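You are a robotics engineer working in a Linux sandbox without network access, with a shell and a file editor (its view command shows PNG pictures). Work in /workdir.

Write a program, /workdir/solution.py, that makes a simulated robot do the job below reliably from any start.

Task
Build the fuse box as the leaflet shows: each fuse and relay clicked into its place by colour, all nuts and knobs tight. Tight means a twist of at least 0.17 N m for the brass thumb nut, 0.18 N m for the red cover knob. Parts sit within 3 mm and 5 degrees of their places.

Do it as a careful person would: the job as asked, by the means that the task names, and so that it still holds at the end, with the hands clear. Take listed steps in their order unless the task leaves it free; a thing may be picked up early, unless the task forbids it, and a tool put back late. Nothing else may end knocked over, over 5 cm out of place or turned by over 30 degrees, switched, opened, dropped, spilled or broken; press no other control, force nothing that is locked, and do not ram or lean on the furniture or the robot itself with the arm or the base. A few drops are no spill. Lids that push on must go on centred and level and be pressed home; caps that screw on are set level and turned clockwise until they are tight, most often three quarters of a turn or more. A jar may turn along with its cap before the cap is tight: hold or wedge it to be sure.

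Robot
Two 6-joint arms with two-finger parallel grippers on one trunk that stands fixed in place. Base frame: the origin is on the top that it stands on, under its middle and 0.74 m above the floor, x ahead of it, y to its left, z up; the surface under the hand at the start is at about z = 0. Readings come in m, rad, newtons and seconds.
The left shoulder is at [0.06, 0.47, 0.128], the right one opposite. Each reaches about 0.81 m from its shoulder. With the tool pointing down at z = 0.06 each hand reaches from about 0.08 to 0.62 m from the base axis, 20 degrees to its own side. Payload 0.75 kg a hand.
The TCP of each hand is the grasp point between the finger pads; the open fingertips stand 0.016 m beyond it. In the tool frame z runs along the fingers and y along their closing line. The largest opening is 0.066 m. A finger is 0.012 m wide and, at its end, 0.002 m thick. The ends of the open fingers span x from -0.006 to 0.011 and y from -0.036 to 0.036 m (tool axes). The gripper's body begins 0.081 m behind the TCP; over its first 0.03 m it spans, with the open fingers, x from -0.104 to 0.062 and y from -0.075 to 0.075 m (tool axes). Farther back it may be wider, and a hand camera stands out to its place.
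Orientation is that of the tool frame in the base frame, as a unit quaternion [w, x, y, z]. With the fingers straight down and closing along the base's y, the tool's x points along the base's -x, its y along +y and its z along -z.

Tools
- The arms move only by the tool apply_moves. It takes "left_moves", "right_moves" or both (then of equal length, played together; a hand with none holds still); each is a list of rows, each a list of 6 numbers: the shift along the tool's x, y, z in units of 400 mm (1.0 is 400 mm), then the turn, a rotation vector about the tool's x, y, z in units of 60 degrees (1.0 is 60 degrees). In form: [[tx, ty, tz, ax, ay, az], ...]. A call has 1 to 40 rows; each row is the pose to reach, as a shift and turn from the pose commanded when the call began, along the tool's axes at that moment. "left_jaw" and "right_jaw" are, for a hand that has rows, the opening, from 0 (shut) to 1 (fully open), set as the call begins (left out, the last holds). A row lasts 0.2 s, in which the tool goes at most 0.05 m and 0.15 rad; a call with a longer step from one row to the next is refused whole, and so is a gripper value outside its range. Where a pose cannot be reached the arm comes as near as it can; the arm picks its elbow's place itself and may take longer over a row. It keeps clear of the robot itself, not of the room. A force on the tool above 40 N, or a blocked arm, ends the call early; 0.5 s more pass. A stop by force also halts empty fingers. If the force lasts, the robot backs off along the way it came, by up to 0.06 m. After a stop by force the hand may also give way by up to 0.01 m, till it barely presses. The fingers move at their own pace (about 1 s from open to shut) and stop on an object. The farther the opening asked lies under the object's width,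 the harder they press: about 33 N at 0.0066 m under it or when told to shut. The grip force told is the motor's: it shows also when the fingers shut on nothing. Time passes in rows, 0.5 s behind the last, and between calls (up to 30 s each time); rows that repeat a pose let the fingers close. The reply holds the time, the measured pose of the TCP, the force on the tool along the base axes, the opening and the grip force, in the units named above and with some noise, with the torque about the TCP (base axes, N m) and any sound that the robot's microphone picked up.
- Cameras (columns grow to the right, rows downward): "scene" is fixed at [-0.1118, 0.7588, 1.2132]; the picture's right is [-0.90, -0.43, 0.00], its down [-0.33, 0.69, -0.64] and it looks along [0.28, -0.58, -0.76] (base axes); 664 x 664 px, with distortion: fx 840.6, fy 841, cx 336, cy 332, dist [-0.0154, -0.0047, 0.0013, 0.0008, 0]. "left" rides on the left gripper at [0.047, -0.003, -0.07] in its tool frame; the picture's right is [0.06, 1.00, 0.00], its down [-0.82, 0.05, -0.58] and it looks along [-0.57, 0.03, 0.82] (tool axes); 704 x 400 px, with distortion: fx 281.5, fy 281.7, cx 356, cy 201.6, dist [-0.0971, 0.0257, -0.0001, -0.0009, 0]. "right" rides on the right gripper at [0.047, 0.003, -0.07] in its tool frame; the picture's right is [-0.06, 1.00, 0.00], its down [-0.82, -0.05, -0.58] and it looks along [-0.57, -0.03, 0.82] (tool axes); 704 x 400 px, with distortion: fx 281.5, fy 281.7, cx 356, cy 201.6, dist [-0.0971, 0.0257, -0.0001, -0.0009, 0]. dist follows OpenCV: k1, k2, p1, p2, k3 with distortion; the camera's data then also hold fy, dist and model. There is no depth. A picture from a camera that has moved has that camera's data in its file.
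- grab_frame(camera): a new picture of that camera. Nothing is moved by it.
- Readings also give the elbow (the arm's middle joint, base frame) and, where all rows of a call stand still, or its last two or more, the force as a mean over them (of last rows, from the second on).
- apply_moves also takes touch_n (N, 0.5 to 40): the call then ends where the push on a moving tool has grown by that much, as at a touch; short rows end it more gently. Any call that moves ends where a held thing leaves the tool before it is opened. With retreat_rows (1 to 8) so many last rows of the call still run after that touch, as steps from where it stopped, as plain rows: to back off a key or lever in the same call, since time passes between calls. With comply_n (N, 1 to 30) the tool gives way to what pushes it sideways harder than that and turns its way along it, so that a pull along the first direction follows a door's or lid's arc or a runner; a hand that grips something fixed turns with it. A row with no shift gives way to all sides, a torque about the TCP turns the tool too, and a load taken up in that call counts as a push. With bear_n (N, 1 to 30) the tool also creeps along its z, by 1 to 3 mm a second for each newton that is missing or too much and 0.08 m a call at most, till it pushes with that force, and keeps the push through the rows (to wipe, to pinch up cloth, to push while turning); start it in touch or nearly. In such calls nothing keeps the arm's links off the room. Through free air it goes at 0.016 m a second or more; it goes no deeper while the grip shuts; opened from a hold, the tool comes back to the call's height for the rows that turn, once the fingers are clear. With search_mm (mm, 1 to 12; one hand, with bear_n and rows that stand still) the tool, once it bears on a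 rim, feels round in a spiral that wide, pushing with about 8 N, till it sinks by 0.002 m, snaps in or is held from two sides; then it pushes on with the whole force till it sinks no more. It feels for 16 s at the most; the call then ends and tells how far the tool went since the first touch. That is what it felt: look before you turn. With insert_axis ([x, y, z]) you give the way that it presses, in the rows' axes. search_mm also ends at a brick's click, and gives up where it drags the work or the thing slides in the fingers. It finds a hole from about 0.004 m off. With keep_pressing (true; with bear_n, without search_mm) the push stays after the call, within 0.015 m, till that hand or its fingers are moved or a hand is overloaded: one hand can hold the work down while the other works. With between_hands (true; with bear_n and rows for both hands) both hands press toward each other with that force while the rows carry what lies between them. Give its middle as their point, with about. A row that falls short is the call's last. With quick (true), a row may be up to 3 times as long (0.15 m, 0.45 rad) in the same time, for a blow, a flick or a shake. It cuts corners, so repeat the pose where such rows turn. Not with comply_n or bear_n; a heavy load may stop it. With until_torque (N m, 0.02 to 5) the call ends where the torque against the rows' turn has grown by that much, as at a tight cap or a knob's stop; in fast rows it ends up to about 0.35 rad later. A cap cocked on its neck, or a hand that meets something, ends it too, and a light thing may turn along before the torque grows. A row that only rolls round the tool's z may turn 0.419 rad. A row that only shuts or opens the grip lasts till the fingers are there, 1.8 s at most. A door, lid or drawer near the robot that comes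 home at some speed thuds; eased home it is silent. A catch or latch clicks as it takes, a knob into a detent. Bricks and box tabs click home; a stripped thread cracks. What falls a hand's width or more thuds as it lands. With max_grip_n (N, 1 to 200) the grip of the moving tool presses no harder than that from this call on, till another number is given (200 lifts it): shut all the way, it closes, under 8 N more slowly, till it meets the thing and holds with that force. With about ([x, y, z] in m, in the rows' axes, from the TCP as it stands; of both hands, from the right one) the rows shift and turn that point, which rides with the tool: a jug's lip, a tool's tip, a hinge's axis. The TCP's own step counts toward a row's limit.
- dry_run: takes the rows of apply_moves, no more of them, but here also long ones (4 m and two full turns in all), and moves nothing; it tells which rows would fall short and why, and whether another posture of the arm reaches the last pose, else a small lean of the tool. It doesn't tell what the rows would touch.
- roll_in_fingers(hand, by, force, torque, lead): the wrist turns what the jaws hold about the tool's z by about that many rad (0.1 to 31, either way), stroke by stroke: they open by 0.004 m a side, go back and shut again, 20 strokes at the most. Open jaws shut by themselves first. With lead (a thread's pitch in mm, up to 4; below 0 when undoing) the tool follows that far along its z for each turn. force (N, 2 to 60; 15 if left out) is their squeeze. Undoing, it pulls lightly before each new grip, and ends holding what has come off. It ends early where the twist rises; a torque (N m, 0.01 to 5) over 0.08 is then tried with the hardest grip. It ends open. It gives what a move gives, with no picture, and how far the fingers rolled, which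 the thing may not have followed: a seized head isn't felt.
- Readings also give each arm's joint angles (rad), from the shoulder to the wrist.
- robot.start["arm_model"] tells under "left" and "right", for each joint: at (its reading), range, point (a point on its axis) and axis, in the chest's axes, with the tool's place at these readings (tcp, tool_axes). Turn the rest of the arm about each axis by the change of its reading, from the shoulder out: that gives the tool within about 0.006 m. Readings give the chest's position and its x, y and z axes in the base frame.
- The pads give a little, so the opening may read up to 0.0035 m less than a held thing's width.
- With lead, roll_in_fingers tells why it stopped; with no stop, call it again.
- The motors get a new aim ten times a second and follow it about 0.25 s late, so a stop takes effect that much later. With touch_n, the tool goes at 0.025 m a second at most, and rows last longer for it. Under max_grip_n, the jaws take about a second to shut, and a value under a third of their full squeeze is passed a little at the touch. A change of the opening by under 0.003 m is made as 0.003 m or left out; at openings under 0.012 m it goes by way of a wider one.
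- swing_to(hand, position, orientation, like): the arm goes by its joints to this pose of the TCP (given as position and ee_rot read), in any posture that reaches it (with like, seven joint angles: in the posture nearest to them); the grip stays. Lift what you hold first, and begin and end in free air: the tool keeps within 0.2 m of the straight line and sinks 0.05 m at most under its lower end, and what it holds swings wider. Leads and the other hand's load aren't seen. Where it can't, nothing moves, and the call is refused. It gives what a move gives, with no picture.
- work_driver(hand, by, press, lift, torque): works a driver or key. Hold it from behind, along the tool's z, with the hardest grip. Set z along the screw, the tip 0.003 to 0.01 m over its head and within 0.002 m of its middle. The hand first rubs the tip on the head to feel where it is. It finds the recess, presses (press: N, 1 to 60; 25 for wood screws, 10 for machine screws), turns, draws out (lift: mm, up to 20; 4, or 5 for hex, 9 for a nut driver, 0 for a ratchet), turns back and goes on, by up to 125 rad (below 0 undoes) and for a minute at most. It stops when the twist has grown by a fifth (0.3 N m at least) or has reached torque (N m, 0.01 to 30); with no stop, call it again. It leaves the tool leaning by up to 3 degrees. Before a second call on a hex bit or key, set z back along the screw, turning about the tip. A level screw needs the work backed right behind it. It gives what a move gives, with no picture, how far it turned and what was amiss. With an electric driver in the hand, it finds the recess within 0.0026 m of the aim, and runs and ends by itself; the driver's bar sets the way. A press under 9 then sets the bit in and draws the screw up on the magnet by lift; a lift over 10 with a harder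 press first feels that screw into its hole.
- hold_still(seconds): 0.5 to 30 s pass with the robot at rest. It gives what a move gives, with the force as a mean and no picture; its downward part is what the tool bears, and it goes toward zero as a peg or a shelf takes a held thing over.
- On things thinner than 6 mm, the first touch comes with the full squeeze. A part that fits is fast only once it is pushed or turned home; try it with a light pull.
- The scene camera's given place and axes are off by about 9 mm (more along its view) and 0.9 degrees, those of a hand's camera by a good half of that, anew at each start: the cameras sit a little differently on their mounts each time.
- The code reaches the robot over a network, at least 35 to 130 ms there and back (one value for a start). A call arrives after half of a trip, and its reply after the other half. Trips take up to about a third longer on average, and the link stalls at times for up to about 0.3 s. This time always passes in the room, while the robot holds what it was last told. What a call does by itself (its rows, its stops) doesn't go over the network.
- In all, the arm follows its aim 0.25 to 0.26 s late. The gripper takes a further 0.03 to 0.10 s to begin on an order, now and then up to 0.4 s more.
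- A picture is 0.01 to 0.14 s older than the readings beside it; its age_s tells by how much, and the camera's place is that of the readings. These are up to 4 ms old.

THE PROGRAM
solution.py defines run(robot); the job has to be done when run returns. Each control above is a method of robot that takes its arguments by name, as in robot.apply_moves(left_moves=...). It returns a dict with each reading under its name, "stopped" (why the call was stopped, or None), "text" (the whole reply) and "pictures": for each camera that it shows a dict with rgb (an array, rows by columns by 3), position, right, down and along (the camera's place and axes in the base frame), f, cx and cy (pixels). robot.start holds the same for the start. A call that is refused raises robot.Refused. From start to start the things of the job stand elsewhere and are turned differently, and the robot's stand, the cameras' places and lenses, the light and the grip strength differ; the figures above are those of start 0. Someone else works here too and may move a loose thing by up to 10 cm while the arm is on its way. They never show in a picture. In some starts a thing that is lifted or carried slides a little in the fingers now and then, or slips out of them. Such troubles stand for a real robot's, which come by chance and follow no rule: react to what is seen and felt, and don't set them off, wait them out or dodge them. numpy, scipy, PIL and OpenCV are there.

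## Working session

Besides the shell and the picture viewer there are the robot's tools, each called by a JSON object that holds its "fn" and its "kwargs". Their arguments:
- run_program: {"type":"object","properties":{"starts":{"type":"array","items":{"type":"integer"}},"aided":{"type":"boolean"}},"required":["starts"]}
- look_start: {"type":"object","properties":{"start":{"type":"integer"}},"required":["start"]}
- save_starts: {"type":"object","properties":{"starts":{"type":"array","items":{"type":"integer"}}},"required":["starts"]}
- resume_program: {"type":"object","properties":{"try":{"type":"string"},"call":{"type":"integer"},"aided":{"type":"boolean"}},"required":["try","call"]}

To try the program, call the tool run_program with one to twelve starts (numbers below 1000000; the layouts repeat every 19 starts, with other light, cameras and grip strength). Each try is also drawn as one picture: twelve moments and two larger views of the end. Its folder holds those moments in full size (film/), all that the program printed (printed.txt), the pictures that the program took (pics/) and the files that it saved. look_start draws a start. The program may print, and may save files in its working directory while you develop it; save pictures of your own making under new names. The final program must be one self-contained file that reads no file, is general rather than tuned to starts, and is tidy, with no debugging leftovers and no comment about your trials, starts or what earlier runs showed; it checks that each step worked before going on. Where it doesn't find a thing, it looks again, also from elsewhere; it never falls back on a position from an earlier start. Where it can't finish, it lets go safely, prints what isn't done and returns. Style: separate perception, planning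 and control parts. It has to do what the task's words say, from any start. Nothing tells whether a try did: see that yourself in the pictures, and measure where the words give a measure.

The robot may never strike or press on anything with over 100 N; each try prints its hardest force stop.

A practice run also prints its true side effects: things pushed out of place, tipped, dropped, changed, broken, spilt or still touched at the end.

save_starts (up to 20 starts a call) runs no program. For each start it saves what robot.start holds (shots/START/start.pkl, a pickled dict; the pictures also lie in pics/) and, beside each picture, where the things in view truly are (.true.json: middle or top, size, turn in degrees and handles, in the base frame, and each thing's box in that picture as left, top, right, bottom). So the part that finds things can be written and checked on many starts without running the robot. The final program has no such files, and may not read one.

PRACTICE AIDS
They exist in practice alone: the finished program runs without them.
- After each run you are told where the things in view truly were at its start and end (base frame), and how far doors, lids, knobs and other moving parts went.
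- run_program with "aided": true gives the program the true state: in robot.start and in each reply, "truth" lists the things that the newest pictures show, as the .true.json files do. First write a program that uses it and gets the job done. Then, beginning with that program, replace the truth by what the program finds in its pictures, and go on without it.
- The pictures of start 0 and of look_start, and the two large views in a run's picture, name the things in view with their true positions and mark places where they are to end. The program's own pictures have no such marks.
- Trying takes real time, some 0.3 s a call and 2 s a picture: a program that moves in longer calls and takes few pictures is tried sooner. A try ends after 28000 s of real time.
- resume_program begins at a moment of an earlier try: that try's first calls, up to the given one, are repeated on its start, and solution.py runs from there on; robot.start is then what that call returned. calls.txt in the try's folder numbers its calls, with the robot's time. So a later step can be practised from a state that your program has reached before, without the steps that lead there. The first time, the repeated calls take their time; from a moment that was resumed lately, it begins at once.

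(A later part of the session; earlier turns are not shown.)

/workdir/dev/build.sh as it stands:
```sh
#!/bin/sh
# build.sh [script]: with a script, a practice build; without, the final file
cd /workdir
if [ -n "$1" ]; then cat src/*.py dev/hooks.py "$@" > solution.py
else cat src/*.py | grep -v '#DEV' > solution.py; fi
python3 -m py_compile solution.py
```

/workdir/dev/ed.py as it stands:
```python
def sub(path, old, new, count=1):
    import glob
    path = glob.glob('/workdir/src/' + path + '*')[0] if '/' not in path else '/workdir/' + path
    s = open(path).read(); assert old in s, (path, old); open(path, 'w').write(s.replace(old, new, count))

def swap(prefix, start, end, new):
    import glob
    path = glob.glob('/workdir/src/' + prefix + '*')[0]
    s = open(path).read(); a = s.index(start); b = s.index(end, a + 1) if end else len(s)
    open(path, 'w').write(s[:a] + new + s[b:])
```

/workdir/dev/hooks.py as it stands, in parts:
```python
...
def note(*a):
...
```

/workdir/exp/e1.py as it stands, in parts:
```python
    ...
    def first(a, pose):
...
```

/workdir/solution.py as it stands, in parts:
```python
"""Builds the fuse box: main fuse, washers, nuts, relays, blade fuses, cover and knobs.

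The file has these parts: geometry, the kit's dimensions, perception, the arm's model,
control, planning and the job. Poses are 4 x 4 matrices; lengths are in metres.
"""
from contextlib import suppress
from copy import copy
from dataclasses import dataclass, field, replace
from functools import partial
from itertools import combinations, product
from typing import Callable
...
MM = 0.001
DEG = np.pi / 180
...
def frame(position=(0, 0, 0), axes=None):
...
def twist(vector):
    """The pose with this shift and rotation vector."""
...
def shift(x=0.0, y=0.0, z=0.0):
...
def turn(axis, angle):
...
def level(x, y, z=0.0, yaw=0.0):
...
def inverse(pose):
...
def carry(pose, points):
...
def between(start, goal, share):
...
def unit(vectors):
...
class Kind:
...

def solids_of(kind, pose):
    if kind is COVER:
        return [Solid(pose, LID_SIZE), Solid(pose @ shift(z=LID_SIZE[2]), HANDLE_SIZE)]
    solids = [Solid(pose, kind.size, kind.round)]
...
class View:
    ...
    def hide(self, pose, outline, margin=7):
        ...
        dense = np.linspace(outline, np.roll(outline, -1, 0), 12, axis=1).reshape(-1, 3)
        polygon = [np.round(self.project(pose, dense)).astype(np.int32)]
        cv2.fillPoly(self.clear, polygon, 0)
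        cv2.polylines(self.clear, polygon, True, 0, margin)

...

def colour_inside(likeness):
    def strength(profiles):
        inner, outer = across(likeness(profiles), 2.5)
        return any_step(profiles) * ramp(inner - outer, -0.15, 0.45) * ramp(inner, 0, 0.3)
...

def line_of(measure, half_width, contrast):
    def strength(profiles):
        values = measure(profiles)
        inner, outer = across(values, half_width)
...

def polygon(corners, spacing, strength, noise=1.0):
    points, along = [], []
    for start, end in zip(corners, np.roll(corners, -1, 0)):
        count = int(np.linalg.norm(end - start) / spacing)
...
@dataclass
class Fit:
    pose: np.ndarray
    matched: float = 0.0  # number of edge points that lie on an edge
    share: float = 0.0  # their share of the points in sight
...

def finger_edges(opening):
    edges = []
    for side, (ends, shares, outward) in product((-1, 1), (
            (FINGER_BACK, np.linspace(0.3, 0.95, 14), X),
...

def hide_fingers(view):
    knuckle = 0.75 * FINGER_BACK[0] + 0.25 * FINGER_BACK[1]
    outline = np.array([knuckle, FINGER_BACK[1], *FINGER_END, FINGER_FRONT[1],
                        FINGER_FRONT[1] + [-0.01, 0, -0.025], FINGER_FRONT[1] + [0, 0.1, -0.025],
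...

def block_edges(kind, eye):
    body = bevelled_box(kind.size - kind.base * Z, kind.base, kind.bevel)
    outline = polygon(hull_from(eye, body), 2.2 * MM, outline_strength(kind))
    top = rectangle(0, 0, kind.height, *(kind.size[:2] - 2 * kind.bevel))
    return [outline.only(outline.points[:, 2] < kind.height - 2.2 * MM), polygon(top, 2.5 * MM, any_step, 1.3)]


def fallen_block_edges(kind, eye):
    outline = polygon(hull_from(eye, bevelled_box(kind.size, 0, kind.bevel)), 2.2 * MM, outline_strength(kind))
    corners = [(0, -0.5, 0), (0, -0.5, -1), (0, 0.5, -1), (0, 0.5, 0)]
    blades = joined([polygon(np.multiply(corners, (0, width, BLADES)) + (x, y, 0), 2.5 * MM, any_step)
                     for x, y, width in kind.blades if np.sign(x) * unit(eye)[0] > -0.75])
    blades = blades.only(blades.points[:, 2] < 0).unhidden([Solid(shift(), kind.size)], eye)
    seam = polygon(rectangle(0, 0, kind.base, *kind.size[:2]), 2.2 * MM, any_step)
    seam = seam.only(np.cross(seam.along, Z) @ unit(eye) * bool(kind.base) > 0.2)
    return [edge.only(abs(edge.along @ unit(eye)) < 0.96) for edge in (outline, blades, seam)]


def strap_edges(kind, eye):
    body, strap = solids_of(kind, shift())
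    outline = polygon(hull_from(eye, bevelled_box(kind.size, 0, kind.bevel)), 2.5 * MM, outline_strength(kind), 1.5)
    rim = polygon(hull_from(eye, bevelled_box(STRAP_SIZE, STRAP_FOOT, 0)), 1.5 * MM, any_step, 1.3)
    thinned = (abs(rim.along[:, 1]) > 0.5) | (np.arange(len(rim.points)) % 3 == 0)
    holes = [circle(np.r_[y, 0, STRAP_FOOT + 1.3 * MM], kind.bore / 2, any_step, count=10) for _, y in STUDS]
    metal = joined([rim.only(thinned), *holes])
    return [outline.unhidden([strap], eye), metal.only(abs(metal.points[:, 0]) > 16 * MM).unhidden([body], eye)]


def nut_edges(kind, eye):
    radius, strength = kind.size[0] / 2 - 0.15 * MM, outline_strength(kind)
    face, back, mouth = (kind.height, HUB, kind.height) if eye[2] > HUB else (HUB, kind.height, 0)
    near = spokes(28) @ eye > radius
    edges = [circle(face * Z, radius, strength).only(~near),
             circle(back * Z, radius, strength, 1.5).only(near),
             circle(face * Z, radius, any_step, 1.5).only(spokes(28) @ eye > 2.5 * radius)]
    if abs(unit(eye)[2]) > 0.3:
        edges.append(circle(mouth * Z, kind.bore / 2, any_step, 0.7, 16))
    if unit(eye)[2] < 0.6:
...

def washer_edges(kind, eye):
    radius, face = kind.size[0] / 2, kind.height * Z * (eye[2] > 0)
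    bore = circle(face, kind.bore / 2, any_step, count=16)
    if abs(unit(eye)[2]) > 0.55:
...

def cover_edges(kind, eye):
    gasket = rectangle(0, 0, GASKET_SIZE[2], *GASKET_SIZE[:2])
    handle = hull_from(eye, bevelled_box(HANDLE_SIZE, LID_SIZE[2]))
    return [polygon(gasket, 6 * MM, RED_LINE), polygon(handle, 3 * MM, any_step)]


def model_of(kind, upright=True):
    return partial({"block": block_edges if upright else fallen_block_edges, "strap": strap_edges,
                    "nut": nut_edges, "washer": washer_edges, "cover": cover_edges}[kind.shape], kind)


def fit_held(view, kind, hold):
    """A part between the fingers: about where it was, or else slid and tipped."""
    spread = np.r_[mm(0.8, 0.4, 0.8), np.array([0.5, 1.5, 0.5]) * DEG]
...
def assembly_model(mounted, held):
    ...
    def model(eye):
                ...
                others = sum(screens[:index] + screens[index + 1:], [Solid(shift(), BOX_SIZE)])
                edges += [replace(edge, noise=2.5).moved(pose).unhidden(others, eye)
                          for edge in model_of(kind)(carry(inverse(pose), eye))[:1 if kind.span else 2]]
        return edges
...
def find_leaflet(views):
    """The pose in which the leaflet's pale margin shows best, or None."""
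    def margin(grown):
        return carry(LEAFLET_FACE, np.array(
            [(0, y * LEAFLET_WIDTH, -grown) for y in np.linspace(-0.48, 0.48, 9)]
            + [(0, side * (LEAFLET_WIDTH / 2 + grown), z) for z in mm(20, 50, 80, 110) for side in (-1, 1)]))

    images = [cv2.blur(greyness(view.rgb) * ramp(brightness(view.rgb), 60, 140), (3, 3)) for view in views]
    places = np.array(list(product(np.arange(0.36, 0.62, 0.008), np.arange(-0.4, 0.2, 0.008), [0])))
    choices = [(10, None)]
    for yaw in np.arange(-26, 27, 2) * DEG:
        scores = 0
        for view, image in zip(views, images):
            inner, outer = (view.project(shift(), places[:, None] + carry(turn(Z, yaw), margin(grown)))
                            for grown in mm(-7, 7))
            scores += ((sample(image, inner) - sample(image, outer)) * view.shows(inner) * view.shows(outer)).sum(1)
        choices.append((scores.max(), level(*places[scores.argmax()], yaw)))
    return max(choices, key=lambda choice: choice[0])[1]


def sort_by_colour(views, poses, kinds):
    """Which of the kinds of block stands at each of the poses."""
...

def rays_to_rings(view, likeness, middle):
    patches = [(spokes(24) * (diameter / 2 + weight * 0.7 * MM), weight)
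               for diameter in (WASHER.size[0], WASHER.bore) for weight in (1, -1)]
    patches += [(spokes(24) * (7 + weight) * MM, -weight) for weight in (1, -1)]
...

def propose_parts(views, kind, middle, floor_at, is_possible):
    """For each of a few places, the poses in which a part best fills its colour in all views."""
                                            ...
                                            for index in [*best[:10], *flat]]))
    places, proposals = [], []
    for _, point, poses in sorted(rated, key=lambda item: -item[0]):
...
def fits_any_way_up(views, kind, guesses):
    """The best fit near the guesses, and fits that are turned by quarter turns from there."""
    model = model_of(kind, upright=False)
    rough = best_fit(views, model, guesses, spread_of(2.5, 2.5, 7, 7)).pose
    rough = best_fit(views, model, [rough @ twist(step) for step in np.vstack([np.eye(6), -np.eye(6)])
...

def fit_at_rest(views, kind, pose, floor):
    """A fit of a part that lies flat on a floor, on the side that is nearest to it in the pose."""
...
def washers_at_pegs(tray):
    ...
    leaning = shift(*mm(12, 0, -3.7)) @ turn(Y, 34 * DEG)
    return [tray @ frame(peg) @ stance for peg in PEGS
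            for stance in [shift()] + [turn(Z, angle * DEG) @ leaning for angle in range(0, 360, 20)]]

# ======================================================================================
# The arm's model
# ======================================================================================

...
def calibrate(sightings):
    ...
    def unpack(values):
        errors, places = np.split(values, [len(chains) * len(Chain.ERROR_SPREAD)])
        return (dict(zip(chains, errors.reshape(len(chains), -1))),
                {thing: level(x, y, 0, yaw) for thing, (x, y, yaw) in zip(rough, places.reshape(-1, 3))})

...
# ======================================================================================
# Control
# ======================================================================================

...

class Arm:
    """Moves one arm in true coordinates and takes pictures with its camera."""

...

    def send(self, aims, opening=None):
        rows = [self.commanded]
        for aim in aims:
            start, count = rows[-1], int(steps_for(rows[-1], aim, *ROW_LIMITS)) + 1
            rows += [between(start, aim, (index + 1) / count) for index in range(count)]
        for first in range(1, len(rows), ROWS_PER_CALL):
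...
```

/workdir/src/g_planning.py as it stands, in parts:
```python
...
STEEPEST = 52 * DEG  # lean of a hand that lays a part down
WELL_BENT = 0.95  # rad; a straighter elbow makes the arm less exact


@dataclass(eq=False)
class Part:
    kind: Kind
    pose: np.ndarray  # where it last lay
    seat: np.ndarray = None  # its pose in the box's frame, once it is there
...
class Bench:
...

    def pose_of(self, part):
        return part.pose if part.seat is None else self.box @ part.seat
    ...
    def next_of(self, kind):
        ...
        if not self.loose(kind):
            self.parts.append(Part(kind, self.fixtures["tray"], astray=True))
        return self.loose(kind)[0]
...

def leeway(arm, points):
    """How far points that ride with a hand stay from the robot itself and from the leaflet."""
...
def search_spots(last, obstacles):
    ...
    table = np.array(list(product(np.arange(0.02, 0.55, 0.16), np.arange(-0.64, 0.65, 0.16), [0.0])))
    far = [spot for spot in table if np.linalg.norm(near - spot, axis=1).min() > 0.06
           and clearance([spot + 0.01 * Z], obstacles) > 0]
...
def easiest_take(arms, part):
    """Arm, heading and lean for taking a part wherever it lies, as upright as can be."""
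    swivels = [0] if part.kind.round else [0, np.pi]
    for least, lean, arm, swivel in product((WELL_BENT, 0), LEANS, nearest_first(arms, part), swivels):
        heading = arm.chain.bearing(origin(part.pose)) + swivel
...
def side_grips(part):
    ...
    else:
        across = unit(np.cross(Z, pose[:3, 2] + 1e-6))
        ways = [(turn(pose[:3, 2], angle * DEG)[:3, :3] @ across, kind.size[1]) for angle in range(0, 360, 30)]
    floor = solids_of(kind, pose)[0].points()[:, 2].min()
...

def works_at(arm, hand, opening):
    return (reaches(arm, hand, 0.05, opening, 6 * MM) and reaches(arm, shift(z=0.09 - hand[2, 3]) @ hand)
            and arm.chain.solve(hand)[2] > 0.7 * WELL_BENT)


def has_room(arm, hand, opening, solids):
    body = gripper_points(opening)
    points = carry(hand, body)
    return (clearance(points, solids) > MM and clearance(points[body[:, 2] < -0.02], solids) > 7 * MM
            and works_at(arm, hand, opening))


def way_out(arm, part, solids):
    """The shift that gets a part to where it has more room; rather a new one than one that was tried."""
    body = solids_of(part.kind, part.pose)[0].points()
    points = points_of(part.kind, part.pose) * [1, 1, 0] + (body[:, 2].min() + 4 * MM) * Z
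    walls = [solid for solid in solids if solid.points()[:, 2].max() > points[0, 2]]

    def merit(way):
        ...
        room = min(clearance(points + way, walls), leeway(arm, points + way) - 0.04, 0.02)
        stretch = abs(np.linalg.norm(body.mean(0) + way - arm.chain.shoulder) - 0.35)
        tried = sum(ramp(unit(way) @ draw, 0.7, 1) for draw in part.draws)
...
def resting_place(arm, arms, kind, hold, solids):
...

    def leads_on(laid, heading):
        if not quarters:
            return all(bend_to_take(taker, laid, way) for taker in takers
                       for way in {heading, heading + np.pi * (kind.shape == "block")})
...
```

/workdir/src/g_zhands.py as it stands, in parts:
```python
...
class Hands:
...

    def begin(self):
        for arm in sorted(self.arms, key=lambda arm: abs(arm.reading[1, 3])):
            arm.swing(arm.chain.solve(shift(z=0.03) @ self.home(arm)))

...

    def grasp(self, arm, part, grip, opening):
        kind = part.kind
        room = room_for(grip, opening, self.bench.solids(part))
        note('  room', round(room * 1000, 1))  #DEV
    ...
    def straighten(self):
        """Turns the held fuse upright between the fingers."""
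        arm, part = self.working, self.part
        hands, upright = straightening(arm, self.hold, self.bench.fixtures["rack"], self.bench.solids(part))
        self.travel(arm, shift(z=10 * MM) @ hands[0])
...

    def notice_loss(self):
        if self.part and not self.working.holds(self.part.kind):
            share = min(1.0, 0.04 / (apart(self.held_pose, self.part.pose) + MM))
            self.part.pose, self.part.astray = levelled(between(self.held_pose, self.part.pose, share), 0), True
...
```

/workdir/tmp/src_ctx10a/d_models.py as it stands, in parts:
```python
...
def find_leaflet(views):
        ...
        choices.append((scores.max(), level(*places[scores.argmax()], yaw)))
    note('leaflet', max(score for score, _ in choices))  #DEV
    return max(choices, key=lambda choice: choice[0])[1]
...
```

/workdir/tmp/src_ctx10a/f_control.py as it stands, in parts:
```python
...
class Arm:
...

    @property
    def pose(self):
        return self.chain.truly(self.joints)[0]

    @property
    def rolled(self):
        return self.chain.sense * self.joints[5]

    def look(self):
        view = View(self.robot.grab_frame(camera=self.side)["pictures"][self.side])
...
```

```bash
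cd /workdir; awk 'length>100 && !/#DEV/ {print substr(FILENAME,5,3)":"FNR": "$0}' src/*.py; which black yapf autopep8 2>/dev/null
```

```text
b_k:12:     """A sort of part. Its frame lies in the middle of its body's underside; y is the gripped way."""
b_k:82:             *(Solid(shift(*post), size, True) for post in POSTS for size in (POST_SIZE, PILLAR_SIZE))],
b_k:94: FAR_SIDE = Solid(shift(0.45, -0.2) @ LEAFLET.pose, mm(200, 600, 330))  # shunned till the leaflet is seen
d_m:83:     poses = propose(view, np.minimum(lines, 60), patches, np.r_[middle[:2], BOX_TOP], span, yaws, scales)
d_m:97:     return [outline.only(outline.points[:, 2] < kind.height - 2.2 * MM), polygon(top, 2.5 * MM, any_step, 1.3)]
d_m:101:     outline = polygon(hull_from(eye, bevelled_box(kind.size, 0, kind.bevel)), 2.2 * MM, outline_strength(kind))
d_m:103:     blades = joined([polygon(np.multiply(corners, (0, width, BLADES)) + (x, y, 0), 2.5 * MM, any_step)
d_m:113:     outline = polygon(hull_from(eye, bevelled_box(kind.size, 0, kind.bevel)), 2.5 * MM, outline_strength(kind), 1.5)
d_m:116:     holes = [circle(np.r_[y, 0, STRAP_FOOT + 1.3 * MM], kind.bore / 2, any_step, count=10) for _, y in STUDS]
d_m:118:     return [outline.unhidden([strap], eye), metal.only(abs(metal.points[:, 0]) > 16 * MM).unhidden([body], eye)]
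d_m:155:                     "nut": nut_edges, "washer": washer_edges, "cover": cover_edges}[kind.shape], kind)
d_m:172:     near = refine([view], model_of(kind), near.pose, view.hand @ hold, spread * [2.5, 1, 0.5 if flat else 2, 1, 1, 1])
d_m:182:     edges = [flanks(eye, post, PILLAR_SIZE[0] / 2, 40 * MM, PILLAR_SIZE[2], any_step, 0.7) for post in POSTS]
d_m:209:                           for edge in model_of(kind)(carry(inverse(pose), eye))[:1 if kind.span else 2]]
d_m:215:     slots = [(slot, FUSES["red"]) for slot in FUSE_SLOTS] + [(slot, RELAYS["blue"]) for slot in RELAY_SLOTS]
d_m:230:     poses = propose(view, paleness, patches, np.r_[middle[:2], size[2]], span, yaws, scales, 2.5 * MM)
d_m:236:     patches = [(rectangle(0, 0, 0, *(GASKET_SIZE[:2] + 4 * MM * weight)), weight) for weight in (1, -1)]
d_m:245:             + [(0, side * (LEAFLET_WIDTH / 2 + grown), z) for z in mm(20, 50, 80, 110) for side in (-1, 1)]))
d_m:247:     images = [cv2.blur(greyness(view.rgb) * ramp(brightness(view.rgb), 60, 140), (3, 3)) for view in views]
d_m:253:             inner, outer = (view.project(shift(), places[:, None] + carry(turn(Z, yaw), margin(grown)))
d_m:255:             scores += ((sample(image, inner) - sample(image, outer)) * view.shows(inner) * view.shows(outer)).sum(1)
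d_m:287:         likeness = cv2.morphologyEx(likeness, cv2.MORPH_CLOSE, np.ones((19 if kind.round else 5,) * 2))
d_m:295:         mask = cv2.morphologyEx(np.uint8(likeness * view.clear > least), cv2.MORPH_OPEN, np.ones((3, 3)))
d_m:321:     angles = [(yaw, tip, roll) for tip in range(0, 181, 30) for roll in rolls[:6 if tip % 180 else 1]
d_m:338:     rays = [rays_to_patches(view, image) + (rays_to_rings(view, image, middle) if kind is WASHER else [])
d_m:340:     shells = ((1, 1), (0.47, 0.5), (0.74, -0.5), (1.4, -0.6)) if kind is WASHER else ((0.8, 1), (1.5, -0.6))
d_m:342:     skin = (Solid(shift(), kind.size, kind.round).points() - kind.middle) @ stances.transpose(0, 2, 1)
d_m:346:         if abs(point[2] - middles[0, 2]) > 35 * MM or not is_possible(middles[0]) and not is_possible(point):
d_m:348:         middles[len(stances) // 2:, 2] = np.maximum(point[2], middles[len(stances) // 2:, 2] - 5 * MM)
d_m:352:             scores += weight * np.where(view.shows(pixels), sample(image, pixels), 0.3).mean(1) / len(views)
d_m:354:         flat = [index for index in best if stances[index, 2, 2] < -0.99 and index < len(stances) // 2]
d_m:355:         rated.append((scores.max(), point, [frame(middles[index], stances[index]) @ frame(-kind.middle)
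d_m:369:     rough = best_fit(views, model, [rough @ twist(step) for step in np.vstack([np.eye(6), -np.eye(6)])
d_m:371:     tips = [turn(Y, quarter * np.pi / 2) for quarter in range(4)] + [turn(X, side * np.pi / 2) for side in (-1, 1)]
d_m:373:     return [fit_model(views, model, rough @ middle @ tip @ turn(Z, yaw) @ inverse(middle), spread_of(1.5, 1.5, 5, 5))
d_m:374:             for tip, yaw in product(tips[:1 if kind is WASHER else 6], [0] if kind.round else [0, np.pi / 2])]
d_m:411:             for stance in [shift()] + [turn(Z, angle * DEG) @ leaning for angle in range(0, 360, 20)]]
e_a:133:                 {thing: level(x, y, 0, yaw) for thing, (x, y, yaw) in zip(rough, places.reshape(-1, 3))})
f_c:89:         """One call with shifts and turns from the commanded pose; gives why it stopped, if it did."""
f_c:123:             poses += [self.chain.between(start, goal, (index + 1) / count) for index in range(count)]
f_c:161:         return np.vstack([jacobian[:3] + np.cross(jacobian[3:].T, pose[:3, :3] @ point).T, jacobian[5]])
f_c:209:         stop = self.play([np.eye(6)[5] * angle * (index + 1) / count for index in range(count)], **options)
g_p:46:         bodies = [FIXTURES[name][0].moved(levelled(pose, 0)) for name, pose in self.fixtures.items()]
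g_p:52:         fixed = [solid.moved(pose) for name, pose in self.fixtures.items() for solid in FIXTURES[name]]
g_p:58:     """1 for a part that rests flat on something; less if it floats, is sunk in, leans or balances."""
g_p:61:     slant = abs(wrapped(tilt_of(pose), np.pi / 2)) if kind.round else np.arccos(min(1, abs(pose[2, :3]).max()))
g_p:91:     """Every other pose of a way, lifted so that the points riding with the tool pass over everything."""
g_p:122:         way = raised(arm, [shift(x=bulge * min(1, 4 * share, 4 - 4 * share)) @ between(first, second, blend)
g_p:149:     near = np.clip(last + np.vstack([np.zeros(3), 0.1 * spokes(5)]), [0.05, -0.62, 0], [0.45, 0.6, 0])
g_p:150:     table = np.array(list(product(np.arange(0.02, 0.55, 0.16), np.arange(-0.64, 0.65, 0.16), [0.0])))
g_p:171:     """The grips from which the arm can lift a part; only a round one may change its heading much."""
g_p:172:     headings = heading + np.arange(0, 360, 15) * DEG if kind.round else [yaw_of(alike(pose, heading))]
g_p:193:     for least, lean, arm, swivel in product((WELL_BENT, 0), LEANS, nearest_first(arms, part), swivels):
g_p:270:     slacks = (25, 10, 25) if kind.shape == "nut" else (0, 25, 25) if kind.shape == "block" else (25, 25, 25)
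g_p:284:         ways = [(turn(pose[:3, 2], angle * DEG)[:3, :3] @ across, kind.size[1]) for angle in range(0, 360, 30)]
g_p:307:         choices.append((effort + tilt_of(grip) ** 2 + crosswise + 9 * on_strap - room / MM, grip, width + play))
g_p:316:     return (reaches(arm, hand, 0.05, opening, 6 * MM) and reaches(arm, shift(z=0.09 - hand[2, 3]) @ hand)
g_p:323:     return (clearance(points, solids) > MM and clearance(points[body[:, 2] < -0.02], solids) > 7 * MM
g_p:328:     """The shift that gets a part to where it has more room; rather a new one than one that was tried."""
g_p:334:         rubbing = min(0, *(clearance(points + share * way, walls) for share in (0.15, 0.3, 0.5, 0.75, 1)))
g_p:346:     ways = sorted(np.vstack([length * spokes(24) for length in (0.02, 0.04, 0.07)]), key=merit, reverse=True)
g_p:371:     spots = np.array(list(product(np.arange(0.1, 0.41, 0.01), np.arange(-0.64, 0.4, 0.01), [0.003])))
g_p:372:     room = np.min([solid.distance(spots) - min(solid.size[2], 0.1) * 0.7 for solid in solids + arms[0].shunned], 0)
g_p:373:     stretch = np.max([abs(np.linalg.norm((spots - arm.chain.shoulder)[:, :2], axis=1) - 0.35) for arm in arms], 0)
g_p:382:     """Whether a part held so can be turned upright without laying it down; a fuse would not stand."""
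g_p:397:                 fuse = wall @ shift(push) @ turn(Z, np.pi * (slant < 0)) @ turn(Y, -tip * share) @ shift(z=BLADES)
g_p:458:         poses += [poses[1] @ holes @ turn(Y, side * step.entry / 2 / step.kind.span) @ inverse(holes)
g_z:43:         berth = FOOT_ZONE + 0.11 if self.part else 0.0  # what fell beside a pedestal could not be got back
g_z:100:         hands, upright = straightening(arm, self.hold, self.bench.fixtures["rack"], self.bench.solids(part))
g_z:137:             self.part.pose, self.part.astray = levelled(between(self.held_pose, self.part.pose, share), 0), True
h_s:57:         hand, solids = viewpoint(arm, point, heading, distance, lean), self.bench.solids(self.hands.part)
h_s:73:         self.bench.fixtures.update({name: self.places[name] for name in FIXTURES if name in self.places})
h_s:91:             view = self.view_of(arm, origin(self.places[name]), -side * heading * DEG, distance, lean * DEG)
h_s:108:         self.circle_round(arm, "box", ((170, 10, 0.24), (90, 0, 0.22), (20, 25, 0.24), (-40, 0, 0.24)))
h_s:125:         views = self.circle_round(arm, "tray", ((-60, 0, 0.23), (0, 20, 0.25), (150, 10, 0.22), (90, 20, 0.21)))
h_s:140:         """Poses of the parts of a kind near a point, other than those that are known; best first."""
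h_s:152:             is_racked = any(steps_for(alike(slot, yaw_of(fit.pose)), fit.pose, 2.5 * MM, 4 * DEG) < 1
h_s:154:             return fit.score * fit.share * (1.3 if is_racked else plausibility(kind, fit.pose, solids))
h_s:158:         fits += [fit_at_rest(views, kind, fit.pose, bench.floor_at(carry(fit.pose, kind.middle))) for fit in fits]
h_s:161:                      for guess in washers_at_pegs(bench.fixtures["tray"]) if is_possible(origin(guess))]
h_s:183:             view = self.view_of(arm, carry(level(*spot[:2], 0, heading), 0.04 * X), heading, 0.25, 10 * DEG)
h_s:204:             yield from self.discover(self.views_round(spot, (110, 0, -110), 0.16, 0), part.kind, spot, part)
h_s:218:         stances, spread = [(heading, 0)], spread_of(2, 0.4 if kind.shape in ("block", "washer") else 1.2, 0.3, 2)
h_s:221:             stances, spread = [(heading + 60 * DEG, 0), (heading, 0.7 * lean_of(grip))], spread_of(2, 2, 3, 3)
h_s:222:         views = [self.view_of(arm, carry(part.pose, kind.height * Z), way, 0.19 if kind is COVER else 0.135,
h_s:227:         if fit.share < (0.3 if kind.base or kind.shape == "block" and upright else 0.5) or fit.matched < 17:
h_s:246:         held = [(self.hands.part.kind, inverse(self.bench.box) @ view.hand @ self.hands.hold)] if self.hands.part else []
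h_s:253:         fit = fit_model([view], self.assembly(view), levelled(self.bench.box, 0), spread_of(1.8, 0.5, 0.45, 0.6))
h_s:271:             view = self.view_of(arm, middle, arm.chain.bearing(middle) + swivel * DEG, 0.29, 15 * DEG)
h_s:286:             fits = [fit_model([view], model_of(kind), self.bench.box @ seat, spread_of(0.6, 1, 1, 1)) for seat in seats]
h_s:293:             view = self.view_of(arm, origin(self.bench.box @ seats[0]), heading_of(arm.pose) + swivel * DEG,
i_j:64:             part.pose, part.astray = self.bench.box @ (part.seat if seen is None else seen), seen is None
i_j:92:             if arm is not hands.right or not turns_in_fingers(part.kind, slant_of(hands.hold), arm.opening):
i_j:113:         self.hands.grasp(arm, part, *roomiest_grip(arm, part, heading_of(grip), lean, self.bench.solids(part)))
i_j:126:             return hands.set_down(hands.hand_for(alike(self.lookout.places["cover"], yaw_of(hands.held_pose))))
i_j:186:             offset, point = next_probe(misses), carry(self.hands.hold, LID_SIZE[2] * Z * (kind is COVER))
i_j:187:             arm.dip(self.over_seat(step.entry, offset), point, 3 * MM, 0.4 * MM, above=3 * MM + 0.03 * kind.span)
i_j:203:         sunk = arm.sink(point, carry(arm.pose, point)[2] + step.entry - self.height() - 3.5 * MM - 0.02 * kind.span)
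i_j:234:         touch = shift(z=part.kind.grip_depth) @ grip_on(part.kind, seat, yaw_of(seat), self.way.lean)
i_j:249:             self.hands.travel(arm, shift(z=15 * MM) @ grip_on(kind, nut, yaw_of(nut)), kind.size[1] + 7 * MM)
i_j:258:             self.hands.travel(arm, grip_on(kind, self.bench.pose_of(part), heading_of(view.hand)), kind.size[1] + 7 * MM)
i_j:260:         arm.settle(grip_on(kind, nut, heading_of(arm.pose)) @ frame(ROLL_TIP - tip), tip, within=0.6 * MM)
i_j:311:     print("Not done: " + ", ".join(map(str, left_to_do)) if left_to_do else "The fuse box is built.")
```

```bash
cd /workdir; cp -r src tmp/src_ctx10b; cp solution.py tmp/solution_before_tidy.py; cat > dev/p19.py <<'EOF'
from ed import *
swap('a_', '"""Builds the fuse box', 'from contextlib', '''"""Builds the fuse box: main fuse, washers, nuts, relays, blade fuses, cover and knobs.

The hands' cameras first survey the table, which also calibrates the arms. Each part is then
looked at, taken, lined up with its place in one picture, felt into it, and pressed till it
clicks or turned till it is tight. A part that is moved or slips is searched for and righted.

The file's parts are geometry, the kit's dimensions, perception, control, planning and the
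job. Poses are 4 x 4 matrices; lengths are in metres and angles in radians unless it says so.
"""
''')
sub('b_', '''"""A sort of part. Its frame lies in the middle of its body's underside; y is the gripped way."""''',
    '''"""A sort of part. Its frame lies in the middle of its underside; it is gripped along y."""''')
sub('b_', '''            *(Solid(shift(*post), size, True) for post in POSTS for size in (POST_SIZE, PILLAR_SIZE))],''',
 '''            *(Solid(shift(*post), POST_SIZE, True) for post in POSTS),
            *(Solid(shift(*post), PILLAR_SIZE, True) for post in POSTS)],''')
sub('b_', '''mm(200, 600, 330))  # shunned till the leaflet is seen''', '''mm(200, 600, 330))  # shunned till it is seen''')
sub('b_', '''def solids_of(kind, pose):
''', '''def solids_of(kind, pose):
    """The solids that a part takes up, its body first."""
''')
# vision
sub('c_', '''        polygon = [np.round(self.project(pose, dense)).astype(np.int32)]
        cv2.fillPoly(self.clear, polygon, 0)
        cv2.polylines(self.clear, polygon, True, 0, margin)''', '''        contours = [np.round(self.project(pose, dense)).astype(np.int32)]
        cv2.fillPoly(self.clear, contours, 0)
        cv2.polylines(self.clear, contours, True, 0, margin)''')
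sub('c_', '''def polygon(corners, spacing, strength, noise=1.0):
''', '''def polygon(corners, spacing, strength, noise=1.0):
    """The edge that runs round through these corners."""
''')
sub('c_', '''class Fit:
''', '''class Fit:
    """Where a model lies in the pictures, and how well it suits them."""
''')
sub('c_', '''def colour_inside(likeness):
''', '''def colour_inside(likeness):
    """Rates edges that have a colour on their inner side only."""
''')
sub('c_', '''def line_of(measure, half_width, contrast):
''', '''def line_of(measure, half_width, contrast):
    """Rates thin lines on which a measure is higher than to both sides."""
''')
# models
sub('d_', '''def finger_edges(opening):
''', '''def finger_edges(opening):
    """The fingers' outline in the tool's frame."""
''')
sub('d_', '''def hide_fingers(view):
''', '''def hide_fingers(view):
    """Marks the fingers in a hand's picture, so that they are not taken for things."""
''')
sub('d_', '''    poses = propose(view, np.minimum(lines, 60), patches, np.r_[middle[:2], BOX_TOP], span, yaws, scales)
''', '''    top = np.r_[middle[:2], BOX_TOP]
    poses = propose(view, np.minimum(lines, 60), patches, top, span, yaws, scales)
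''')
swap('d_', 'def block_edges', 'def nut_edges', '''def block_edges(kind, eye):
    """An upright fuse or relay: its coloured body's outline and its top."""
    body = bevelled_box(kind.size - kind.base * Z, kind.base, kind.bevel)
    outline = polygon(hull_from(eye, body), 2.2 * MM, outline_strength(kind))
    top = rectangle(0, 0, kind.height, *(kind.size[:2] - 2 * kind.bevel))
    return [outline.only(outline.points[:, 2] < kind.height - 2.2 * MM),
            polygon(top, 2.5 * MM, any_step, 1.3)]


def fallen_block_edges(kind, eye):
    """A fuse or relay that lies any way up: its outline, its blades and the seam of its base."""
    body = bevelled_box(kind.size, 0, kind.bevel)
    outline = polygon(hull_from(eye, body), 2.2 * MM, outline_strength(kind))
    corners = np.array([(0, -0.5, 0), (0, -0.5, -1), (0, 0.5, -1), (0, 0.5, 0)])
    blades = joined([polygon(corners * (0, width, BLADES) + (x, y, 0), 2.5 * MM, any_step)
                     for x, y, width in kind.blades if np.sign(x) * unit(eye)[0] > -0.75])
    blades = blades.only(blades.points[:, 2] < 0).unhidden([Solid(shift(), kind.size)], eye)
    seam = polygon(rectangle(0, 0, kind.base, *kind.size[:2]), 2.2 * MM, any_step)
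    seam = seam.only(np.cross(seam.along, Z) @ unit(eye) * bool(kind.base) > 0.2)
    return [edge.only(abs(edge.along @ unit(eye)) < 0.96) for edge in (outline, blades, seam)]


def strap_edges(kind, eye):
    """The main fuse: its body's outline, and the ends of its strap with their holes."""
    body, strap = solids_of(kind, shift())
    hull = hull_from(eye, bevelled_box(kind.size, 0, kind.bevel))
    outline = polygon(hull, 2.5 * MM, outline_strength(kind), 1.5)
    rim = polygon(hull_from(eye, bevelled_box(STRAP_SIZE, STRAP_FOOT, 0)), 1.5 * MM, any_step, 1.3)
    thinned = (abs(rim.along[:, 1]) > 0.5) | (np.arange(len(rim.points)) % 3 == 0)
    holes = [circle(np.r_[y, 0, STRAP_FOOT + 1.3 * MM], kind.bore / 2, any_step, count=10)
             for _, y in STUDS]
    metal = joined([rim.only(thinned), *holes])
    return [outline.unhidden([strap], eye),
            metal.only(abs(metal.points[:, 0]) > 16 * MM).unhidden([body], eye)]


''')
sub('d_', '''def nut_edges(kind, eye):
''', '''def nut_edges(kind, eye):
    """A nut or knob: the rims of its head, its bore and, from a low eye, its foot."""
''')
sub('d_', '''def washer_edges(kind, eye):
''', '''def washer_edges(kind, eye):
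    """A washer: its rim and its bore."""
''')
sub('d_', '''def cover_edges(kind, eye):
    gasket = rectangle(0, 0, GASKET_SIZE[2], *GASKET_SIZE[:2])
    handle = hull_from(eye, bevelled_box(HANDLE_SIZE, LID_SIZE[2]))''', '''def cover_edges(kind, eye):
    """The clear cover shows by its red gasket and its handle."""
    gasket = rectangle(0, 0, GASKET_SIZE[2], *GASKET_SIZE[:2])
    handle = hull_from(eye, bevelled_box(HANDLE_SIZE, LID_SIZE[2], kind.bevel))''')
swap('d_', 'def model_of', 'def fit_held', '''def model_of(kind, upright=True):
    models = {"block": block_edges if upright else fallen_block_edges, "strap": strap_edges,
              "nut": nut_edges, "washer": washer_edges, "cover": cover_edges}
    return partial(models[kind.shape], kind)


''')
sub('d_', '''    near = refine([view], model_of(kind), near.pose, view.hand @ hold, spread * [2.5, 1, 0.5 if flat else 2, 1, 1, 1])
''', '''    wider = spread * [2.5, 1, 0.5 if flat else 2, 1, 1, 1]
    near = refine([view], model_of(kind), near.pose, view.hand @ hold, wider)
''')
sub('d_', '''PILLAR_SIZE[2], any_step, 0.7) for post in POSTS]''', '''PILLAR_SIZE[2], any_step, 0.7)
             for post in POSTS]''')
sub('d_', '''                edges += [replace(edge, noise=2.5).moved(pose).unhidden(others, eye)
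                          for edge in model_of(kind)(carry(inverse(pose), eye))[:1 if kind.span else 2]]''',
'''                clearest = model_of(kind)(carry(inverse(pose), eye))[:1 if kind.span else 2]
                edges += [replace(edge, noise=2.5).moved(pose).unhidden(others, eye)
                          for edge in clearest]''')
sub('d_', '''    slots = [(slot, FUSES["red"]) for slot in FUSE_SLOTS] + [(slot, RELAYS["blue"]) for slot in RELAY_SLOTS]
    blocks = [polygon(hull_from(eye, slot + bevelled_box(kind.size)), 6 * MM, any_step)
              for slot, kind in slots]''', '''    rows = (FUSE_SLOTS, FUSES["red"]), (RELAY_SLOTS, RELAYS["blue"])
    blocks = [polygon(hull_from(eye, slot + bevelled_box(kind.size)), 6 * MM, any_step)
              for slots, kind in rows for slot in slots]''')
sub('d_', '''    poses = propose(view, paleness, patches, np.r_[middle[:2], size[2]], span, yaws, scales, 2.5 * MM)
''', '''    top = np.r_[middle[:2], size[2]]
    poses = propose(view, paleness, patches, top, span, yaws, scales, 2.5 * MM)
''')
sub('d_', '''4 * MM * weight)), weight) for weight in (1, -1)]''', '''4 * MM * weight)), weight)
               for weight in (1, -1)]''')
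swap('d_', '    def margin(grown):', "    note('leaflet', max", '''    def margin(grown):
        foot = [(0, y * LEAFLET_WIDTH, -grown) for y in np.linspace(-0.48, 0.48, 9)]
        sides = [(0, side * (LEAFLET_WIDTH / 2 + grown), z)
                 for z in mm(20, 50, 80, 110) for side in (-1, 1)]
        return carry(LEAFLET_FACE, foot + sides)

    images = [cv2.blur(greyness(view.rgb) * ramp(brightness(view.rgb), 60, 140), (3, 3))
              for view in views]
    places = np.array(list(product(np.arange(0.36, 0.62, 0.008), np.arange(-0.4, 0.2, 0.008), [0])))
    choices = [(10, None)]
    for yaw in np.arange(-26, 27, 2) * DEG:
        outlines = [places[:, None] + carry(turn(Z, yaw), margin(grown)) for grown in mm(-7, 7)]
        scores = 0
        for view, image in zip(views, images):
            inner, outer = (view.project(shift(), outline) for outline in outlines)
            steps = sample(image, inner) - sample(image, outer)
            scores += (steps * view.shows(inner) * view.shows(outer)).sum(1)
        choices.append((scores.max(), level(*places[scores.argmax()], yaw)))
''')
sub('d_', '''        likeness = cv2.morphologyEx(likeness, cv2.MORPH_CLOSE, np.ones((19 if kind.round else 5,) * 2))
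''', '''        holes = 19 if kind.round else 5
        likeness = cv2.morphologyEx(likeness, cv2.MORPH_CLOSE, np.ones((holes, holes)))
''')
sub('d_', '''        mask = cv2.morphologyEx(np.uint8(likeness * view.clear > least), cv2.MORPH_OPEN, np.ones((3, 3)))
''', '''        mask = np.uint8(likeness * view.clear > least)
        mask = cv2.morphologyEx(mask, cv2.MORPH_OPEN, np.ones((3, 3)))
''')
sub('d_', '''for tip in range(0, 181, 30) for roll in rolls[:6 if tip % 180 else 1]
''', '''for tip in range(0, 181, 30)
              for roll in rolls[:6 if tip % 180 else 1]
''')
sub('d_', '''def rays_to_rings(view, likeness, middle):
''', '''def rays_to_rings(view, likeness, middle):
    """Rays through rings of a washer's size that lie flat near a point."""
''')
swap('d_', 'def propose_parts', '    places, proposals = [], []', '''def fullness(views, images, kind, middles, skins):
    """How well a part with each of these middles and skins round them fills the images."""
    solid, ring = ((0.8, 1), (1.5, -0.6)), ((1, 1), (0.47, 0.5), (0.74, -0.5), (1.4, -0.6))
    scores = 0
    for view, image in zip(views, images):
        for scale, weight in ring if kind is WASHER else solid:
            pixels = view.project(shift(), middles[:, None] + scale * skins)
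            scores += weight * np.where(view.shows(pixels), sample(image, pixels), 0.3).mean(1)
    return scores / len(views)


def propose_parts(views, kind, middle, floor_at, is_possible):
    """For each of a few places, the poses in which a part best fills its colour in all views."""
    images = [likeness_of(view, kind) for view in views]
    rays = [rays_to_patches(view, image)
            + (rays_to_rings(view, image, middle) if kind is WASHER else [])
            for view, image in zip(views, images)]
    count, rated = len(stances_of(kind)), []
    stances = np.tile(stances_of(kind), (2, 1, 1))  # on the floor, and at the height that is seen
    skin = Solid(shift(), kind.size, kind.round).points() - kind.middle
    skins = skin @ stances.transpose(0, 2, 1)
    for point in crossings(views, rays):
        middles = np.tile(point, (2 * count, 1))
        middles[:, 2] = floor_at(point) - skins[..., 2].min(1)
        is_low = abs(point[2] - middles[0, 2]) <= 35 * MM
        if not (is_low and (is_possible(middles[0]) or is_possible(point))):
            continue
        middles[count:, 2] = np.maximum(point[2], middles[count:, 2] - 5 * MM)
        flatness = abs(stances[:, 2]).max(1) ** 8
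        scores = fullness(views, images, kind, middles, skins) + 0.03 * flatness
        best = np.argsort(-scores)
        upturned = [index for index in best if stances[index, 2, 2] < -0.99 and index < count]
        poses = [frame(middles[index], stances[index]) @ frame(-kind.middle)
                 for index in [*best[:10], *upturned]]
        rated.append((scores.max(), point, poses))
''')
swap('d_', '    model = model_of(kind, upright=False)\n    rough', 'def fit_at_rest', '''    model, spread = model_of(kind, upright=False), spread_of(1.5, 1.5, 5, 5)
    rough = best_fit(views, model, guesses, spread_of(2.5, 2.5, 7, 7)).pose
    steps = np.vstack([np.eye(6), -np.eye(6)]) * spread_of(1, 1, 12, 12)
    rough = best_fit(views, model, [rough @ twist(step) for step in steps], spread).pose
    tips = [turn(Y, quarter * np.pi / 2) for quarter in range(4)]
    tips += [turn(X, side * np.pi / 2) for side in (-1, 1)]
    yaws = [0] if kind.round else [0, np.pi / 2]
    middle = frame(kind.middle + HUB / 2 * Z * bool(kind.hub))
    return [fit_model(views, model, rough @ middle @ tip @ turn(Z, yaw) @ inverse(middle), spread)
            for tip, yaw in product(tips[:1] if kind is WASHER else tips, yaws)]


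''')
sub('d_', '''    return [tray @ frame(peg) @ stance for peg in PEGS
            for stance in [shift()] + [turn(Z, angle * DEG) @ leaning for angle in range(0, 360, 20)]]''',
'''    stances = [shift(), *(turn(Z, angle * DEG) @ leaning for angle in range(0, 360, 20))]
    return [tray @ frame(peg) @ stance for peg, stance in product(PEGS, stances)]''')
# arm
sub('e_', "# The arm's model\n", "# Control: the arm's model\n")
sub('e_', '''        return (dict(zip(chains, errors.reshape(len(chains), -1))),
                {thing: level(x, y, 0, yaw) for thing, (x, y, yaw) in zip(rough, places.reshape(-1, 3))})''',
'''        poses = [level(x, y, 0, yaw) for x, y, yaw in places.reshape(-1, 3)]
        return dict(zip(chains, errors.reshape(len(chains), -1))), dict(zip(rough, poses))''')
sub('f_', "# Control\n", "# Control: moves, pushes and grips\n")
sub('f_', '''"""One call with shifts and turns from the commanded pose; gives why it stopped, if it did."""''',
  '''"""One call with shifts and turns from the commanded pose; gives why it stopped, if so."""''')
sub('f_', '''            poses += [self.chain.between(start, goal, (index + 1) / count) for index in range(count)]''',
'''            poses += [self.chain.between(start, goal, share) for share in shares(count)]''')
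sub('f_', '''rows += [between(start, aim, (index + 1) / count) for index in range(count)]''',
'''rows += [between(start, aim, share) for share in shares(count)]''')
sub('f_', '''class Arm:
''', '''def shares(count):
    """The ends of so many equal steps from 0 to 1."""
    return np.arange(1, count + 1) / max(count, 1)


class Arm:
''')
sub('f_', '''    def send(self, aims, opening=None):
''', '''    def send(self, aims, opening=None):
        """Commands these poses one after another, in as many rows and calls as it takes."""
''')
sub('f_', '''        return np.vstack([jacobian[:3] + np.cross(jacobian[3:].T, pose[:3, :3] @ point).T, jacobian[5]])''',
'''        by_turning = np.cross(jacobian[3:].T, pose[:3, :3] @ point).T
        return np.vstack([jacobian[:3] + by_turning, jacobian[5]])''')
sub('f_', '''self.play([np.eye(6)[5] * angle * (index + 1) / count for index in range(count)], **options)''',
'''self.play(np.outer(angle * shares(count), np.eye(6)[5]), **options)''')
EOF
cd dev && python3 p19.py && cd .. && dev/build.sh && echo ok
```

```text
ok
```

```bash
cd /workdir; sed -i 's/\bshares(count)/even_shares(count)/' src/f_control.py; cat > dev/p20.py <<'EOF'
from ed import *
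sub('g_p', '''class Part:
''', '''class Part:
    """One part of the kit, and what has become of it."""
''')
sub('g_p', '''        bodies = [FIXTURES[name][0].moved(levelled(pose, 0)) for name, pose in self.fixtures.items()]''',
'''        bodies = [FIXTURES[name][0].moved(levelled(pose, 0))
                  for name, pose in self.fixtures.items()]''')
swap('g_p', '        fixed = [solid.moved(pose)', 'def leeway', '''        fixed = [solid.moved(pose) for name, pose in self.fixtures.items()
                 for solid in FIXTURES[name]]
        parts = [solid for part in self.parts if part is not without
                 for solid in solids_of(part.kind, self.pose_of(part))]
        return TRUNK + PEDESTALS + fixed + parts


def plausibility(kind, pose, solids):
    """1 for a part that rests flat; less if it floats, is sunk in, leans or balances."""
    gaps = [min(points[:, 2].min(), clearance(points, solids))
            for points in map(Solid.points, solids_of(kind, pose))]
    if kind.round:
        slant = abs(wrapped(tilt_of(pose), np.pi / 2))
    else:
        slant = np.arccos(min(1, abs(pose[2, :3]).max()))
    doubts = [0.6 * ramp(max(min(gaps), -gaps[0]), 2.5 * MM, 12 * MM),
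              0.25 * ramp(-min(gaps), 3 * MM, 6 * MM),
              0.15 * ramp(slant, 2 * DEG, 6 * DEG),
              0.5 * ramp(-points_of(kind, pose)[:, 2].min(), 5 * MM, 9 * MM),
              0.25 * (kind in FUSES.values() and pose[2, 2] < -0.9)]
    return np.prod(1 - np.array(doubts))


''')
sub('g_p', '''"""Every other pose of a way, lifted so that the points riding with the tool pass over everything."""''',
 '''"""Every other pose of a way, lifted so that the load's points pass over everything."""''')
sub('g_p', '''        way = raised(arm, [shift(x=bulge * min(1, 4 * share, 4 - 4 * share)) @ between(first, second, blend)
                           for share, first, second in zip(shares, straight, arched)], load, solids)
''', '''        poses = [shift(x=bulge * min(1, 4 * share, 4 - 4 * share)) @ between(first, second, blend)
                 for share, first, second in zip(shares, straight, arched)]
        way = raised(arm, poses, load, solids)
''')
swap('g_p', '    near = np.clip(last', '    far = [spot', '''    ring = last + np.vstack([np.zeros(3), 0.1 * spokes(5)])
    near = np.clip(ring, [0.05, -0.62, 0], [0.45, 0.6, 0])
    table = table_grid((0.02, 0.55), (-0.64, 0.65), 0.16)
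''')
sub('g_p', '''    spots = np.array(list(product(np.arange(0.1, 0.41, 0.01), np.arange(-0.64, 0.4, 0.01), [0.003])))
    room = np.min([solid.distance(spots) - min(solid.size[2], 0.1) * 0.7 for solid in solids + arms[0].shunned], 0)
    stretch = np.max([abs(np.linalg.norm((spots - arm.chain.shoulder)[:, :2], axis=1) - 0.35) for arm in arms], 0)
''', '''    spots = table_grid((0.1, 0.41), (-0.64, 0.4), 0.01) + 3 * MM * Z
    room = np.min([solid.distance(spots) - min(solid.size[2], 0.1) * 0.7
                   for solid in solids + arms[0].shunned], 0)
    stretch = np.max([abs(np.linalg.norm((spots - arm.chain.shoulder)[:, :2], axis=1) - EASY_REACH)
                      for arm in arms], 0)
''')
sub('a_', '''@dataclass
class Solid:''', '''def table_grid(x_range, y_range, step):
    return np.array(list(product(np.arange(*x_range, step), np.arange(*y_range, step), [0.0])))


@dataclass
class Solid:''')
sub('d_', "np.array(list(product(np.arange(0.36, 0.62, 0.008), np.arange(-0.4, 0.2, 0.008), [0])))", "table_grid((0.36, 0.62), (-0.4, 0.2), 0.008)")
sub('g_p', '''WELL_BENT = 0.95''', '''EASY_REACH = 0.35  # from the shoulder
WELL_BENT = 0.95''')
sub('g_p', "way - arm.chain.shoulder) - 0.35)", "way - arm.chain.shoulder) - EASY_REACH)")
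sub('g_p', '''    """The grips from which the arm can lift a part; only a round one may change its heading much."""
    headings = heading + np.arange(0, 360, 15) * DEG if kind.round else [yaw_of(alike(pose, heading))]
''', '''    """The grips from which the arm can lift a part; a round one can be taken at any heading."""
    if kind.round:
        headings = heading + np.arange(0, 360, 15) * DEG
    else:
        headings = [yaw_of(alike(pose, heading))]
''')
sub('g_p', '''    swivels = [0] if part.kind.round else [0, np.pi]
    for least, lean, arm, swivel in product((WELL_BENT, 0), LEANS, nearest_first(arms, part), swivels):''',
'''    arms, swivels = nearest_first(arms, part), [0] if part.kind.round else [0, np.pi]
    for least, lean, arm, swivel in product((WELL_BENT, 0), LEANS, arms, swivels):''')
sub('g_p', '''    slacks = (25, 10, 25) if kind.shape == "nut" else (0, 25, 25) if kind.shape == "block" else (25, 25, 25)''',
'''    slacks = {"nut": (25, 10, 25), "block": (0, 25, 25)}.get(kind.shape, (25, 25, 25))''')
sub('g_p', '''        across = unit(np.cross(Z, pose[:3, 2] + 1e-6))
        ways = [(turn(pose[:3, 2], angle * DEG)[:3, :3] @ across, kind.size[1]) for angle in range(0, 360, 30)]''',
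'''        sideways = unit(np.cross(Z, pose[:3, 2] + 1e-6))
        ways = [(carry(turn(pose[:3, 2], angle * DEG), sideways), kind.size[1])
                for angle in range(0, 360, 30)]''')
sub('g_p', '''        choices.append((effort + tilt_of(grip) ** 2 + crosswise + 9 * on_strap - room / MM, grip, width + play))''',
'''        cost = effort + tilt_of(grip) ** 2 + crosswise + 9 * on_strap - room / MM
        choices.append((cost, grip, width + play))''')
swap('g_p', 'def works_at', '    body = solids_of(part.kind, part.pose)[0].points()\n    points', '''def works_at(arm, hand, opening):
    """Whether the arm can grip or let go at this pose, and rise from it."""
    return (reaches(arm, hand, 0.05, opening, 6 * MM)
            and reaches(arm, shift(z=0.09 - hand[2, 3]) @ hand)
            and arm.chain.solve(hand)[2] > 0.7 * WELL_BENT)


def has_room(arm, hand, opening, solids):
    body = gripper_points(opening)
    points, is_upper = carry(hand, body), body[:, 2] < -0.02
    return (clearance(points, solids) > MM and clearance(points[is_upper], solids) > 7 * MM
            and works_at(arm, hand, opening))


def way_out(arm, part, solids):
    """The shift that gets a part to where it has more room; rather one that is not yet tried."""
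''')
sub('g_p', '''        rubbing = min(0, *(clearance(points + share * way, walls) for share in (0.15, 0.3, 0.5, 0.75, 1)))''',
'''        rubbing = min(0, *(clearance(points + share * way, walls)
                           for share in (0.15, 0.3, 0.5, 0.75, 1)))''')
sub('g_p', '''    ways = sorted(np.vstack([length * spokes(24) for length in (0.02, 0.04, 0.07)]), key=merit, reverse=True)''',
'''    ways = np.vstack([length * spokes(24) for length in (0.02, 0.04, 0.07)])
    ways = sorted(ways, key=merit, reverse=True)''')
sub('g_p', '''"""Whether a part held so can be turned upright without laying it down; a fuse would not stand."""''',
 '''"""Whether a part held so is to be turned upright in the hand; a fuse would not stand."""''')
sub('g_p', '''                fuse = wall @ shift(push) @ turn(Z, np.pi * (slant < 0)) @ turn(Y, -tip * share) @ shift(z=BLADES)
''', '''                blade_ends = wall @ shift(push) @ turn(Z, np.pi * (slant < 0))
                fuse = blade_ends @ turn(Y, -tip * share) @ shift(z=BLADES)
''')
sub('g_p', '''        poses += [poses[1] @ holes @ turn(Y, side * step.entry / 2 / step.kind.span) @ inverse(holes)
                  for side in (-1, 1)]''', '''        tip = step.entry / 2 / step.kind.span
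        poses += [poses[1] @ holes @ turn(Y, side * tip) @ inverse(holes) for side in (-1, 1)]''')
sub('g_p', '''    def leads_on(laid, heading):
''', '''    def leads_on(laid, heading):
        """Whether the part, once it lies so, can be taken for what comes next."""
''')
# hands
sub('g_z', '''        berth = FOOT_ZONE + 0.11 if self.part else 0.0  # what fell beside a pedestal could not be got back
''', '''        berth = FOOT_ZONE + 0.11 if self.part else 0.0  # what falls by a pedestal is out of reach
''')
sub('g_z', '''    def begin(self):
''', '''    def begin(self):
        """Takes both hands to their own sides."""
''')
sub('g_z', '''    def grasp(self, arm, part, grip, opening):
''', '''    def grasp(self, arm, part, grip, opening):
        """Goes down on a part, shuts the fingers, and lifts it if they hold it."""
''')
sub('g_z', '''        arm, part = self.working, self.part
        hands, upright = straightening(arm, self.hold, self.bench.fixtures["rack"], self.bench.solids(part))''',
'''        arm, part = self.working, self.part
        hands, upright = straightening(arm, self.hold, self.bench.rack, self.bench.solids(part))''')
sub('g_p', '''    def pose_of(self, part):''', '''    @property
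    def rack(self):
        return self.fixtures["rack"]

    @property
    def tray(self):
        return self.fixtures["tray"]

    def pose_of(self, part):''')
sub('g_p', 'Part(kind, self.fixtures["tray"], astray=True)', 'Part(kind, self.tray, astray=True)')
sub('h_', 'bench.fixtures["rack"]', 'bench.rack', 9); sub('h_', 'bench.fixtures["tray"]', 'bench.tray', 9)
sub('g_z', '''    def notice_loss(self):
''', '''    def notice_loss(self):
        """If the held part has slipped out, notes it as lying a little way back."""
''')
sub('g_z', '''            self.part.pose, self.part.astray = levelled(between(self.held_pose, self.part.pose, share), 0), True
''', '''            self.part.pose = levelled(between(self.held_pose, self.part.pose, share), 0)
            self.part.astray = True
''')
EOF
cd dev && python3 p20.py && cd .. && dev/build.sh && echo ok
```

```text
ok
```

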